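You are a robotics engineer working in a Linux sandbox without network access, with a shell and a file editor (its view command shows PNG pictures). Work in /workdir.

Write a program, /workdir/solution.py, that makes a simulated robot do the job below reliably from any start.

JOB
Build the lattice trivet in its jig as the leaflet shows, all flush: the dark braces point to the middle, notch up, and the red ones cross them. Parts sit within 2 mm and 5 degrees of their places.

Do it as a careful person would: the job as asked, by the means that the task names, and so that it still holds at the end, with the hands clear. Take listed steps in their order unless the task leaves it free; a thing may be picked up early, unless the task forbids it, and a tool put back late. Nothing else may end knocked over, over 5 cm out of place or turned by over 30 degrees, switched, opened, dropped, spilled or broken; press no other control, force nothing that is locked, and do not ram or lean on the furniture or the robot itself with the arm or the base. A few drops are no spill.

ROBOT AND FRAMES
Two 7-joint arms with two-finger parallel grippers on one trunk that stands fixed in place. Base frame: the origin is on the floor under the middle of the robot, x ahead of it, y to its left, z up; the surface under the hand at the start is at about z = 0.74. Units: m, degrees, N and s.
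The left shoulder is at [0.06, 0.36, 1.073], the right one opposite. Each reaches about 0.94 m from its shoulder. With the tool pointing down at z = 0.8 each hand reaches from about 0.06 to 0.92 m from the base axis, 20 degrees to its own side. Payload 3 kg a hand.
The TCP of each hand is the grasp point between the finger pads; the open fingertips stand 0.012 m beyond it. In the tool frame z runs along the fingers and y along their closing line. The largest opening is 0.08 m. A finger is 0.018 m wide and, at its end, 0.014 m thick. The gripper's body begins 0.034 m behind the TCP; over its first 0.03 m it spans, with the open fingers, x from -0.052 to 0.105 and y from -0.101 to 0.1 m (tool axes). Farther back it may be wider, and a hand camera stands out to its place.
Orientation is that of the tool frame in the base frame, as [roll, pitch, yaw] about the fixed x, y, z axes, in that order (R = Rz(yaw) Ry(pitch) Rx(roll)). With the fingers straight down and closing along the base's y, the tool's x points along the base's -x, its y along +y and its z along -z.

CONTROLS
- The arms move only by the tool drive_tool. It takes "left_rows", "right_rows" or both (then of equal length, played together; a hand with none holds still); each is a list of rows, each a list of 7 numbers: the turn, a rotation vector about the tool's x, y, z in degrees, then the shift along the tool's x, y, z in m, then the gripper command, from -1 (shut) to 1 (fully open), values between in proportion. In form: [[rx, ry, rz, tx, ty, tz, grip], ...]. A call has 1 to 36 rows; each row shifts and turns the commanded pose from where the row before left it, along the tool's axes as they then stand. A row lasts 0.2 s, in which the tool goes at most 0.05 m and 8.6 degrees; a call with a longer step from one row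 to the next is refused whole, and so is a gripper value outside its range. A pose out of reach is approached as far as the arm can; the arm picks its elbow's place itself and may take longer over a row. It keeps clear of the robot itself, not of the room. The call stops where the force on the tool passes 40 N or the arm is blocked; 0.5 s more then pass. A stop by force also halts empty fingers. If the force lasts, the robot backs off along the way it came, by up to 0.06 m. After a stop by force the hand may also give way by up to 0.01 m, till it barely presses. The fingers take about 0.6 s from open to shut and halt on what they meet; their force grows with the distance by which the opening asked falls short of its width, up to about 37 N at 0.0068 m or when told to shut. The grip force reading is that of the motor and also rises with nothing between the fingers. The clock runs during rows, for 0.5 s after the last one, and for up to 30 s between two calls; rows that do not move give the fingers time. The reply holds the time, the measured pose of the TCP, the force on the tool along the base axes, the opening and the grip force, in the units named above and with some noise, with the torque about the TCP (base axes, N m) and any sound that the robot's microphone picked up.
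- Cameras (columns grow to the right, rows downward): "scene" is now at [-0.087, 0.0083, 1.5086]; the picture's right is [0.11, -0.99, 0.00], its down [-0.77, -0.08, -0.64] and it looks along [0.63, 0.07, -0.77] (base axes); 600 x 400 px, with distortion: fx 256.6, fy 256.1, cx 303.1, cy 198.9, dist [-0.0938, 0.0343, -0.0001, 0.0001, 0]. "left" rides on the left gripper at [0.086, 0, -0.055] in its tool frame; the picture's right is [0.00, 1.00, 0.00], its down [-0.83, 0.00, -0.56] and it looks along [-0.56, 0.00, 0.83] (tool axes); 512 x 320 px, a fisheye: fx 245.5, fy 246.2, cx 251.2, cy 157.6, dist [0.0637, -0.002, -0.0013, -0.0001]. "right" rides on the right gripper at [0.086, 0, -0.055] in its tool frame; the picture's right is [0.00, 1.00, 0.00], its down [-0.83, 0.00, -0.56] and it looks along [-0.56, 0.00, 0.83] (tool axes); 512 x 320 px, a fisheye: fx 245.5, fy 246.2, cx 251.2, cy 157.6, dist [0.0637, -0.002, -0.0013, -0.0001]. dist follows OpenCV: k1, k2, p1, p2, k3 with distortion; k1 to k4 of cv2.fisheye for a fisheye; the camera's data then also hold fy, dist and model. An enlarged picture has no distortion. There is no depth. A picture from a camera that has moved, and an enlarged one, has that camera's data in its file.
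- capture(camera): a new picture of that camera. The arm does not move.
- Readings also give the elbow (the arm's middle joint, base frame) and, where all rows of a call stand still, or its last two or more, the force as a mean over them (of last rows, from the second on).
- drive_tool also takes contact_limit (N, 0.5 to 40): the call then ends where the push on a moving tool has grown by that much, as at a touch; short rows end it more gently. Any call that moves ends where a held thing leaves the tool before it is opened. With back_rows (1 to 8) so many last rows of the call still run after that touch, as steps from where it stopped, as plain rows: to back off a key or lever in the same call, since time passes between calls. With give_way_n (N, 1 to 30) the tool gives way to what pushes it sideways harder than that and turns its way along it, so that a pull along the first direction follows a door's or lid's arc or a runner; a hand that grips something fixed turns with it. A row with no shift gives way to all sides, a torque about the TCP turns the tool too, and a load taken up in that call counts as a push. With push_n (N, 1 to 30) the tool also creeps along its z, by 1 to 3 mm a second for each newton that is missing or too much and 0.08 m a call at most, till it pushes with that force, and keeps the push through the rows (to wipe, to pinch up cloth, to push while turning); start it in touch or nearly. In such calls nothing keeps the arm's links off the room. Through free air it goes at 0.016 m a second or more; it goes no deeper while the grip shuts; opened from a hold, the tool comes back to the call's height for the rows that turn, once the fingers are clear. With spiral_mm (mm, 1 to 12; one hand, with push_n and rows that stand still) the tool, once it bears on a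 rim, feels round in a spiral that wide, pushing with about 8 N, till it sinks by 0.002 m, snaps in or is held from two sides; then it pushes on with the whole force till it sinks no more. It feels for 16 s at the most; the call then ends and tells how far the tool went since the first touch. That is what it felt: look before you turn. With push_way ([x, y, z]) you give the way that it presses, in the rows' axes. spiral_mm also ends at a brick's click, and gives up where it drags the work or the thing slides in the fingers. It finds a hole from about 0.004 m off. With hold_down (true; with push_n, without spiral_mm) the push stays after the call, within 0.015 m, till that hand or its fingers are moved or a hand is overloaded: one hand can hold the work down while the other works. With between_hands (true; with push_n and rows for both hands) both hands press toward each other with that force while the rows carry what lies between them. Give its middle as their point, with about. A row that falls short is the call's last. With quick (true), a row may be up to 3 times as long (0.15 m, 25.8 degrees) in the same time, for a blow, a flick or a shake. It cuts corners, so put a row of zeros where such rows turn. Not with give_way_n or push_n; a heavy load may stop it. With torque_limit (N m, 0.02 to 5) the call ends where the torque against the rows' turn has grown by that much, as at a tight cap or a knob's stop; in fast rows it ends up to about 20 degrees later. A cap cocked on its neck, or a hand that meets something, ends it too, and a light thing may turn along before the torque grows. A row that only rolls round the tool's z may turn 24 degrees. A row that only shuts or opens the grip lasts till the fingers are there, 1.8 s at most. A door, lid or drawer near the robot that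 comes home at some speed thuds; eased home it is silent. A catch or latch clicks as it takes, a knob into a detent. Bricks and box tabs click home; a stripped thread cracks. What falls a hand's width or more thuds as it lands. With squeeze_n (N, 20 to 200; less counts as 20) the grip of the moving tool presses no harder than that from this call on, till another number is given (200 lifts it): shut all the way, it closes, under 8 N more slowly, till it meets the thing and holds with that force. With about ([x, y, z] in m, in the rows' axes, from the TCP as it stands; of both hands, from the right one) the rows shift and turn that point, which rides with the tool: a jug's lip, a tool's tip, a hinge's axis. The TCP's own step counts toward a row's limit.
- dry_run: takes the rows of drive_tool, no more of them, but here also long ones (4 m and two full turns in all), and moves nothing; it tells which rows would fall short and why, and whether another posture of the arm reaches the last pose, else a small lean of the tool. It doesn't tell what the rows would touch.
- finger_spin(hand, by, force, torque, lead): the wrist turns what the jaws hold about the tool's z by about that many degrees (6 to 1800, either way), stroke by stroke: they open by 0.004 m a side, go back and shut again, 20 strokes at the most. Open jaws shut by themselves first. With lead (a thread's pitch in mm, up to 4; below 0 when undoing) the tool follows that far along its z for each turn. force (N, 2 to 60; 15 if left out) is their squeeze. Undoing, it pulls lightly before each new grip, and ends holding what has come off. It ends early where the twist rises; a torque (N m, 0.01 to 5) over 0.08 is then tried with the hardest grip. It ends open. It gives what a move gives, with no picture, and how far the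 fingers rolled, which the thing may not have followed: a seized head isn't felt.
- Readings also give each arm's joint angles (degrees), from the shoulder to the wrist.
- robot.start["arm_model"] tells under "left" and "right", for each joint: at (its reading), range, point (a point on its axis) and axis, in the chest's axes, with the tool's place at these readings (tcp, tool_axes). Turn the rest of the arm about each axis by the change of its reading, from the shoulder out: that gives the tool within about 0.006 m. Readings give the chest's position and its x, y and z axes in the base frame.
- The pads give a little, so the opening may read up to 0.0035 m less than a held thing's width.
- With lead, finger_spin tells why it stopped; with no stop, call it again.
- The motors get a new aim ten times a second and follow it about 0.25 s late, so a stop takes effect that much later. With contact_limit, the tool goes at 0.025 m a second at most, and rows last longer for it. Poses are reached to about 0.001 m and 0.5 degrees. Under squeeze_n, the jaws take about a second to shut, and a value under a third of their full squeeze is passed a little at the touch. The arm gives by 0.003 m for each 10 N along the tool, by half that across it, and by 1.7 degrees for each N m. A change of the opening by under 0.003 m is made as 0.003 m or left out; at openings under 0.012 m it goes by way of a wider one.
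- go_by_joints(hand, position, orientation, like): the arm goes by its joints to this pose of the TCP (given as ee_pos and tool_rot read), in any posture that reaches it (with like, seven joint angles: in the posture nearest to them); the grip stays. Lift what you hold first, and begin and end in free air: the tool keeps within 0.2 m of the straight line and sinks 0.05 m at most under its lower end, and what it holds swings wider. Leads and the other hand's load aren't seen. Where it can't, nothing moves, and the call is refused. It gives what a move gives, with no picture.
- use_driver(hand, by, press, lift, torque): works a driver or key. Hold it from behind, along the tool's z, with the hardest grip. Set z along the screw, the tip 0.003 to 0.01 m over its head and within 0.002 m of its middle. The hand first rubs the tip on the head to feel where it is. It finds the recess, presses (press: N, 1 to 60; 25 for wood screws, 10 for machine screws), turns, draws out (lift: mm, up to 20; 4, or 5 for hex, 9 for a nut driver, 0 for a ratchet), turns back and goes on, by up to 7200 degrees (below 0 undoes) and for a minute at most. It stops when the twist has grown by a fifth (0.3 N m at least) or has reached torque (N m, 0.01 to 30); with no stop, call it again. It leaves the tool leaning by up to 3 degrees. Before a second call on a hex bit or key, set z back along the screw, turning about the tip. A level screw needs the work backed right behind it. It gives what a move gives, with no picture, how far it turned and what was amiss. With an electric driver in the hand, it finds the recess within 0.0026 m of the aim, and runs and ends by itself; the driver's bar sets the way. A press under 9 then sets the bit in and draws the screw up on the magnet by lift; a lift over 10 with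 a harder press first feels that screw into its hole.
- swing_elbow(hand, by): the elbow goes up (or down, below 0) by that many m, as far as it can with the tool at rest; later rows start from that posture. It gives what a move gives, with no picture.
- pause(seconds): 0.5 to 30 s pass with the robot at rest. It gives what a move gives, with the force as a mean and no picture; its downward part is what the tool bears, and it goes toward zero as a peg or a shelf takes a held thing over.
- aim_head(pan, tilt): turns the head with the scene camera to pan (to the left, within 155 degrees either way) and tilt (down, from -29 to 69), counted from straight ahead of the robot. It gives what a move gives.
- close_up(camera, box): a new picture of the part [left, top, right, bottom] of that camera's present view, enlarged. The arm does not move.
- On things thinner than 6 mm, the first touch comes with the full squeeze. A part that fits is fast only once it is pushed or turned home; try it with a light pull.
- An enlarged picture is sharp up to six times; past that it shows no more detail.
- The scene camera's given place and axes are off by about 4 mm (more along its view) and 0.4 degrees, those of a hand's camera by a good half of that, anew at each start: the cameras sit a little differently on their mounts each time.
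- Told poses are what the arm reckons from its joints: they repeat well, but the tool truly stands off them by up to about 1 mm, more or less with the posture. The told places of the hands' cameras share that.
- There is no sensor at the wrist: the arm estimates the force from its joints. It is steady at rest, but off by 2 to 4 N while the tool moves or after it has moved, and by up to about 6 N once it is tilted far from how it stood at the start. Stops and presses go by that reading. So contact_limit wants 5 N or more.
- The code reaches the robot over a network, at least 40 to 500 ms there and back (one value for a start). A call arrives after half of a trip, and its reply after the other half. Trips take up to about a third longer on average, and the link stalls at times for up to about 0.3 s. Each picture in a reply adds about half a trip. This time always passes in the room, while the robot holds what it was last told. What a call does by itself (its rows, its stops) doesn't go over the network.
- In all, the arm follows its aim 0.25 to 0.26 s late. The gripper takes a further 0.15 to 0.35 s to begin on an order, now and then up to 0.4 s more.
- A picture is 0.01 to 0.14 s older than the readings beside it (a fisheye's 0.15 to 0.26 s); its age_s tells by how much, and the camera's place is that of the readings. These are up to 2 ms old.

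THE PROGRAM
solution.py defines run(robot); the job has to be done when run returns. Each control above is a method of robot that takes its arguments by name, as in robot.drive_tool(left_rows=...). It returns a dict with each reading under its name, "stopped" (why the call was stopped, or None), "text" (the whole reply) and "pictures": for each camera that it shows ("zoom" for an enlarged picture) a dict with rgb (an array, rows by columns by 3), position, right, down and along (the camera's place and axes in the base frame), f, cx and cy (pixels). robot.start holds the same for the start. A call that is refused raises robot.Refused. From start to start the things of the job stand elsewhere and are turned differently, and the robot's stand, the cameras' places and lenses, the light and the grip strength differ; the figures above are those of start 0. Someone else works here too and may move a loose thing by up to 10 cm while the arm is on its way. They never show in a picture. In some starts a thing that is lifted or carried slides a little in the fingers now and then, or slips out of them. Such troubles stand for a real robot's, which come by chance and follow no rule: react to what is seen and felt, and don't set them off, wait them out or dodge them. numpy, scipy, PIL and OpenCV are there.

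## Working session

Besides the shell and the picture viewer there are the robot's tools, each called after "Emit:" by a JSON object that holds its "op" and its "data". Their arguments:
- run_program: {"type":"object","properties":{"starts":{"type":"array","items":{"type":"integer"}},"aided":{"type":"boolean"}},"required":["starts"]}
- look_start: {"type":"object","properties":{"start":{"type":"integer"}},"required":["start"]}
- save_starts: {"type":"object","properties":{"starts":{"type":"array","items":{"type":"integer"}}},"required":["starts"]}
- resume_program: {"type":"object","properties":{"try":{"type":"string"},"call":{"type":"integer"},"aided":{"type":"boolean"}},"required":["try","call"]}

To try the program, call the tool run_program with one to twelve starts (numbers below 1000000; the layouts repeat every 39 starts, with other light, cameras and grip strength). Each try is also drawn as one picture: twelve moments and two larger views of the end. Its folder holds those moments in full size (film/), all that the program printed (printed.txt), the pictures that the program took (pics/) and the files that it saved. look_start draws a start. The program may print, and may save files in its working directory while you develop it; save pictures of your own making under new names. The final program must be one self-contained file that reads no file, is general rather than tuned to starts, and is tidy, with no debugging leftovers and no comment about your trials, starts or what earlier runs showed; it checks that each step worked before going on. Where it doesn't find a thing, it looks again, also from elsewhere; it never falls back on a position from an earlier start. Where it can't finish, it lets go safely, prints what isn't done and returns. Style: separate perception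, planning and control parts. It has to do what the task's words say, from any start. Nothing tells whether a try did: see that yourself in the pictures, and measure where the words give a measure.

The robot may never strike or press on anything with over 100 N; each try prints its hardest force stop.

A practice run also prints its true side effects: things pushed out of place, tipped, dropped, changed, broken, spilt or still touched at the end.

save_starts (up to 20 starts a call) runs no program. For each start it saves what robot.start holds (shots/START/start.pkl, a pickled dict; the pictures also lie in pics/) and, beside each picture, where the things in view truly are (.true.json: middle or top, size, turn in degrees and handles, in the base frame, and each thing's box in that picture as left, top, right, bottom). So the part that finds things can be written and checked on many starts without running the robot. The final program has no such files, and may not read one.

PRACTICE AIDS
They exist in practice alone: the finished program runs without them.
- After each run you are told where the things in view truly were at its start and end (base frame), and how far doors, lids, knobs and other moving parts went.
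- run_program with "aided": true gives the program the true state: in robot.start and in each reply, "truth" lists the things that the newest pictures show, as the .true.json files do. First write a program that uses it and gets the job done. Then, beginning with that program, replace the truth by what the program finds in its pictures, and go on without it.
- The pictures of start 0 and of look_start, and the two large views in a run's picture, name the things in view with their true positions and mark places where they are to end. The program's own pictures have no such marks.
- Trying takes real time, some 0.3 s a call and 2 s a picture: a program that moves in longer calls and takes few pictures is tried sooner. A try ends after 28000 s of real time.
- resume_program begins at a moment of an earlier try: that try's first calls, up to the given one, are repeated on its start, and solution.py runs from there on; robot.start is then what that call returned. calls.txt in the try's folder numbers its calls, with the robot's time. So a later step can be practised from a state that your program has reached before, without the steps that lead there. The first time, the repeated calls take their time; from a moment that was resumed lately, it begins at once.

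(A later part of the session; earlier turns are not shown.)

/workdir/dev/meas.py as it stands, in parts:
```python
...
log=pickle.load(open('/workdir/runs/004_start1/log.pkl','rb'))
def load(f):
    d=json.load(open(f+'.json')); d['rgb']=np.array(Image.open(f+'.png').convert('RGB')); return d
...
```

View /tmp/b.png

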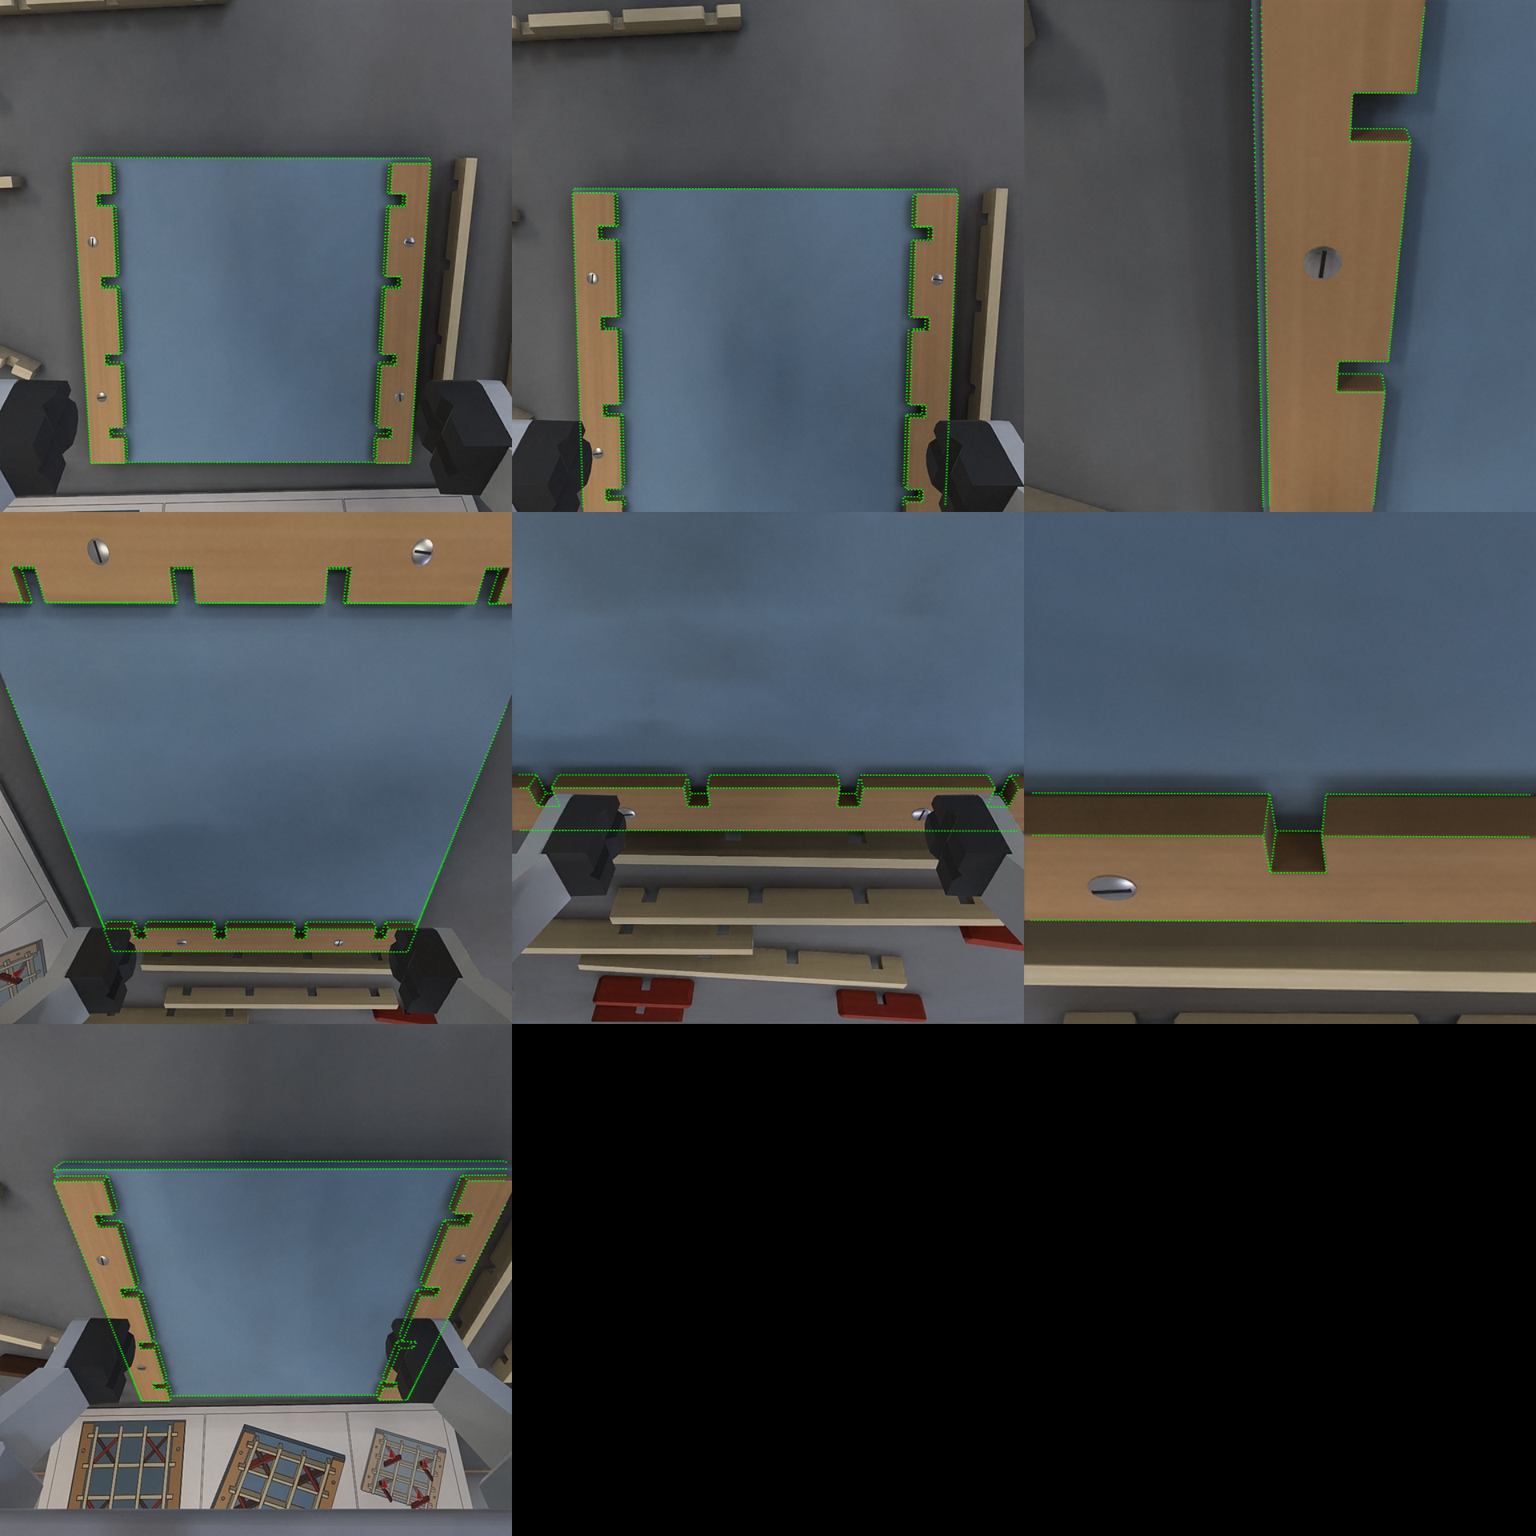

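View /tmp/c.png

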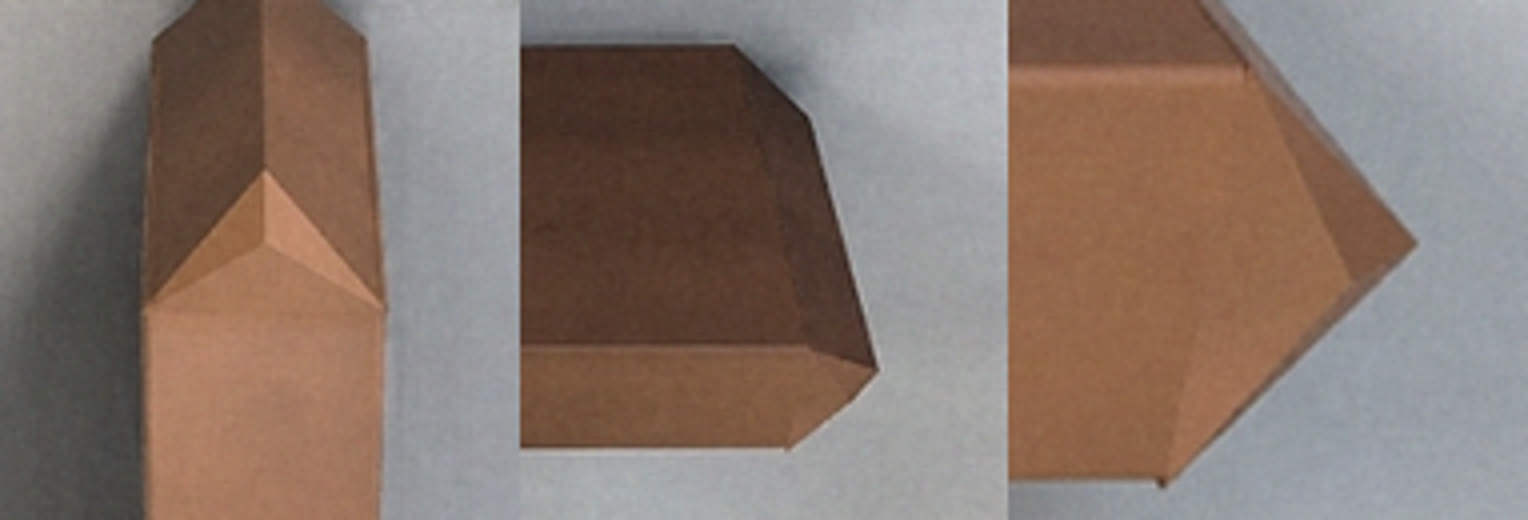

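```bash
cd /workdir; cat > /tmp/m3.py <<'EOF'
import sys; sys.path.insert(0,'/workdir/dev')
from meas import *
from scipy import ndimage as ndi
def rays(p,uv):
    K=np.array([[p['f'],0,p['cx']],[0,p.get('fy',p['f']),p['cy']],[0,0,1]])
    n=cv2.undistortPoints(np.array(uv,float).reshape(-1,1,2),K,np.array(p.get('dist',[0]*5),float)).reshape(-1,2)
    return np.c_[n,np.ones(len(n))]@np.array([p['right'],p['down'],p['along']])
def onz(p,uv,z):
    d=rays(p,uv); o=np.array(p['position']); return o+d*((z-o[2])/d[:,2:])
p=load('/workdir/runs/003_start1/pics/026_zoom')
uv=np.array([(76,58),(1064,22),(1067,717),(151,763)])/2
b=onz(p,uv[2:],0.743); print(b)
d=rays(p,uv[:2]); o=np.array(p['position']); ax=(b[1]-b[0]); ax/=np.linalg.norm(ax)
for dd,bb in zip(d,b[::-1]): t=((bb-o)@ax)/(dd@ax); print('top',o+t*dd,o+t*dd-bb)
W=np.linalg.norm(b[1]-b[0]); t=W/np.linalg.norm(d[0]/d[0,2]-d[1]/d[1,2]); print(W,o-t*d/d[:,2:])
for i in range(20):
    p=pickle.load(open(f'/workdir/shots/{i}/start.pkl','rb'))['pictures']['scene']
    im=cv2.GaussianBlur(p['rgb'].astype(np.float32),(0,0),1); w=np.log((im[...,2]+5)/(im[...,0]+5))
    w-=np.median(w[200:260,220:380]); l,n=ndi.label(w>0.22); best=None
    for k in range(1,n+1):
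        yy,xx=np.nonzero(l==k)
        if len(yy)<500: continue
        P=onz(p,np.c_[xx,yy],0.752); (c,s,a)=cv2.minAreaRect((P[:,:2]*1000).astype(np.float32))
        if abs(c[1])<200: print(i,np.round(c),np.round(s),round((a+45)%90-45,1))
import glob
for f in sorted(glob.glob('/workdir/shots/*/pics/000_scene.true.json')):
    print(f)
    for nm,t in (('lattice bar',0),('lattice bar',180),('dark brace',0),('red brace',180)):
        print('  ',nm,t,[(x['centre'][0],x['centre'][1],x['yaw'],round(float(np.hypot(x['centre'][0]-.06,abs(x['centre'][1])-.36)),2)) for x in json.load(open(f))['things'] if x['name']==nm and x['tilt']==t])
EOF
python3 /tmp/m3.py
```

```text
[[ 0.83714956 -0.19359432  0.743     ]
 [ 0.8242461   0.22635646  0.743     ]]
top [0.97830204 0.23109    1.00003002] [0.15405595 0.00473354 0.25703002]
top [ 0.99031019 -0.18888829  1.00064787] [0.15316062 0.00470603 0.25764787]
0.42014896905356475 [[ 0.97763684  0.23094297  1.00035114]
 [ 0.99093255 -0.18899558  1.00035114]]
0 [613. 139.] [251. 195.] 0.1
1 [668.  30.] [225. 256.] -0.2
2 [633.  48.] [221. 257.] -0.9
3 [617. -13.] [254. 201.] 0.2
4 [674.  46.] [256. 231.] 0.1
5 [718.  36.] [250. 259.] -0.1
6 [624.  33.] [255. 222.] 2.2
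7 [719.  38.] [226. 248.] -0.0
8 [617. 137.] [254. 196.] 0.9
9 [625.  20.] [258. 219.] 1.1
10 [623.  32.] [200. 255.] -0.7
11 [623. 145.] [254. 202.] 0.2
12 [725. -66.] [193. 259.] -0.0
13 [620.  28.] [232. 255.] -0.9
14 [624.  34.] [254. 196.] 0.5
15 [723.  31.] [216. 256.] -0.5
16 [628.  -8.] [252. 199.] 1.4
17 [624.  81.] [243. 256.] -0.5
18 [619.  75.] [254. 223.] 0.4
19 [708.  87.] [250. 193.] 0.0
/workdir/shots/1/pics/000_scene.true.json
   lattice bar 0 [(0.443, -0.095, 93.0, 0.47), (0.501, -0.27, -90.0, 0.45), (0.672, -0.241, -115.0, 0.62), (0.574, -0.254, 93.0, 0.52)]
   lattice bar 180 [(0.664, 0.193, -1.0, 0.63), (0.654, 0.253, 0.0, 0.6), (0.801, 0.293, -1.0, 0.74), (0.692, 0.334, -8.0, 0.63)]
   dark brace 0 [(0.756, -0.185, -106.0, 0.72), (0.761, -0.283, 62.0, 0.71), (0.796, -0.167, -93.0, 0.76), (0.935, -0.282, 116.0, 0.88)]
   red brace 180 [(0.585, 0.419, -10.0, 0.53), (0.523, 0.287, -16.0, 0.47), (0.79, 0.442, -19.0, 0.73), (0.776, 0.389, -7.0, 0.72)]
/workdir/shots/13/pics/000_scene.true.json
   lattice bar 0 [(0.375, -0.065, -120.0, 0.43), (0.519, -0.276, -113.0, 0.47), (0.629, -0.254, -110.0, 0.58), (0.885, -0.375, 51.0, 0.83)]
   lattice bar 180 [(0.621, 0.225, 1.0, 0.58), (0.635, 0.25, 0.0, 0.59), (0.717, 0.28, 0.0, 0.66), (0.629, 0.307, 0.0, 0.57)]
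   dark brace 0 [(0.698, -0.169, 86.0, 0.67), (0.695, -0.303, -86.0, 0.64), (0.747, -0.271, -137.0, 0.69), (0.642, -0.416, -93.0, 0.58)]
   red brace 180 [(0.539, 0.408, -9.0, 0.48), (0.555, 0.358, -16.0, 0.5), (0.707, 0.418, -31.0, 0.65), (0.77, 0.345, 17.0, 0.71)]
/workdir/shots/17/pics/000_scene.true.json
   lattice bar 0 [(0.614, -0.181, -91.0, 0.58), (0.539, -0.219, -75.0, 0.5), (0.343, -0.029, -112.0, 0.44), (0.654, -0.183, -86.0, 0.62)]
   lattice bar 180 [(0.655, 0.253, 4.0, 0.6), (0.655, 0.295, -5.0, 0.6), (0.582, 0.349, 2.0, 0.52), (0.611, 0.387, 4.0, 0.55)]
   dark brace 0 [(0.698, -0.107, -80.0, 0.69), (0.699, -0.204, -103.0, 0.66), (0.743, -0.151, -83.0, 0.71), (0.861, -0.241, -28.0, 0.81)]
   red brace 180 [(0.462, 0.435, 4.0, 0.41), (0.566, 0.423, 4.0, 0.51), (0.82, 0.342, 5.0, 0.76), (0.82, 0.419, -20.0, 0.76)]
/workdir/shots/3/pics/000_scene.true.json
   lattice bar 0 [(0.481, -0.367, 60.0, 0.42), (0.439, -0.03, 75.0, 0.5), (0.641, -0.299, -95.0, 0.58), (0.857, -0.426, -124.0, 0.8)]
   lattice bar 180 [(0.577, 0.152, -4.0, 0.56), (0.618, 0.193, 4.0, 0.58), (0.625, 0.244, -4.0, 0.58), (0.628, 0.281, -2.0, 0.57)]
   dark brace 0 [(0.687, -0.257, -89.0, 0.64), (0.707, -0.366, -91.0, 0.65), (0.727, -0.255, -78.0, 0.68), (0.742, -0.38, -76.0, 0.68)]
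   red brace 180 [(0.531, 0.403, -10.0, 0.47), (0.599, 0.327, -9.0, 0.54), (0.657, 0.382, 2.0, 0.6), (0.797, 0.3, -7.0, 0.74)]
/workdir/shots/5/pics/000_scene.true.json
   lattice bar 0 [(0.614, -0.106, -3.0, 0.61), (0.661, -0.243, -103.0, 0.61), (0.719, -0.253, -93.0, 0.67), (0.45, -0.203, 87.0, 0.42)]
   lattice bar 180 [(0.693, 0.217, 5.0, 0.65), (0.735, 0.25, 0.0, 0.68), (0.731, 0.286, 1.0, 0.68), (0.729, 0.346, 0.0, 0.67)]
   dark brace 0 [(0.792, -0.161, -119.0, 0.76), (0.786, -0.394, -77.0, 0.73), (0.861, -0.201, -102.0, 0.82), (0.851, -0.277, 156.0, 0.8)]
   red brace 180 [(0.679, 0.453, 10.0, 0.63), (0.621, 0.386, -14.0, 0.56), (0.821, 0.409, 8.0, 0.76), (0.724, 0.39, -18.0, 0.66)]
/workdir/shots/7/pics/000_scene.true.json
   lattice bar 0 [(0.714, -0.345, -84.0, 0.65), (0.631, -0.213, 110.0, 0.59), (0.526, -0.187, -85.0, 0.5), (0.755, -0.245, -90.0, 0.7)]
   lattice bar 180 [(0.673, 0.223, -1.0, 0.63), (0.735, 0.25, 0.0, 0.68), (0.775, 0.29, 8.0, 0.72), (0.72, 0.335, 2.0, 0.66)]
   dark brace 0 [(0.783, -0.232, -94.0, 0.73), (0.778, -0.425, 35.0, 0.72), (0.832, -0.189, -115.0, 0.79), (0.916, -0.274, -61.0, 0.86)]
   red brace 180 [(0.638, 0.435, -22.0, 0.58), (0.57, 0.28, 0.0, 0.52), (0.859, 0.434, 37.0, 0.8), (0.683, 0.374, -6.0, 0.62)]
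```

```bash
cd /workdir; cat > dev/collect.py <<'EOF'
import numpy as np, pickle, cv2
from scipy import ndimage as ndi
from scipy.spatial.transform import Rotation as Rot
def R_of(rpy): return Rot.from_euler('xyz', rpy, degrees=True).as_matrix()
def run(robot):
    s=robot.start; log=[]
    aim={h:np.r_[s[h+'_ee_pos'],180+(s[h+'_tool_rot'][0]%360-180),s[h+'_tool_rot'][1],s[h+'_tool_rot'][2]%360] for h in('left','right')}
    st=[s]
    def go(grip=1,**goals):
        n=int(max(max(np.linalg.norm((g-aim[h])[:3])/0.045,np.abs((g-aim[h])[3:]).sum()/8) for h,g in goals.items()))+1
        rows={}
        for h,g in goals.items():
            q=np.linspace(aim[h],g,n+1); rows[h+'_rows']=[[*map(float,Rot.from_matrix(R_of(a[3:]).T@R_of(b[3:])).as_rotvec(degrees=True)),*map(float,R_of(a[3:]).T@(b[:3]-a[:3])),grip] for a,b in zip(q,q[1:])]; aim[h]=np.array(g)
        for i in range(0,n,36): r=st[0]=robot.drive_tool(**{k:v[i:i+36] for k,v in rows.items()})
        for h in goals: print(h,np.round(aim[h],3),r[h+'_ee_pos'],r[h+'_tool_rot'],r[h+'_joint angles'],r['stopped'])
    def shot(cam,box,tag):
        r=robot.close_up(camera=cam,box=box) if box else robot.capture(camera=cam); z=r['pictures']['zoom' if box else cam]
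        log.append(dict(tag=tag,cam=cam,pic=z,box=box,state={k:v for k,v in st[0].items() if k!='pictures'})); return z
    park={'left':np.array([.28,.66,1.0,180,0,210]),'right':np.array([.28,-.66,1.0,180,0,150])}
    go(**park)
    robot.aim_head(pan=0,tilt=48)
    p=shot('scene',None,'scene')
    Rc=np.array([p['right'],p['down'],p['along']])
    def uv(P): q=(np.array(P)-p['position'])@Rc.T; return p['f']*q[:,:2]/q[:,2:]+[p['cx'],p['cy']]
    for y0,y1 in((-.55,.6),(-.55,-.1),(-.2,.25),(.15,.6)):
        u=uv([[x,y,.74] for x in(.33,1.02) for y in(y0,y1)]); lo,hi=u.min(0),u.max(0)
        z=shot('scene',[int(max(0,lo[0])),int(lo[1]),int(min(600,hi[0])),int(hi[1])],'tile')
    z=log[1]['pic']; im=cv2.GaussianBlur(z['rgb'].astype(np.float32),(0,0),1); w=np.log((im[...,2]+5)/(im[...,0]+5)); w-=np.median(w[200:,150:450]); l,n=ndi.label(w>0.22)
    for k in range(1,n+1):
        yy,xx=np.nonzero(l==k)
        if len(yy)<2000: continue
        d=np.c_[(xx-z['cx'])/z['f'],(yy-z['cy'])/z['f'],np.ones(len(xx))]@Rc; P=z['position']+d*((.752-z['position'][2])/d[:,2:]); c=(P.min(0)+P.max(0))/2
        if abs(c[1])<.25: J=c
    print('jig',J)
    for h,sg in(('right',1),('left',-1)):
        go(**{h:np.array([J[0]-.12,J[1]-sg*.03,.92,180,0,180])}); shot(h,[96,20,406,300],'cal')
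        go(**{h:np.array([J[0]-.03,J[1]-sg*.07,.92,180,0,180+sg*90])}); shot(h,[96,20,406,300],'cal')
        go(**{h:np.array([.62,-sg*.30,.92,180,0,180])}); shot(h,[96,20,406,300],'parts')
        go(**{h:np.array([.78,-sg*.34,.88,180,0,180])}); shot(h,[96,20,406,300],'parts')
        go(**{h:park[h]})
    pickle.dump(dict(log=log,start=s),open('log.pkl','wb'))
EOF
cp dev/collect.py solution.py
```

```text
(no output)
```

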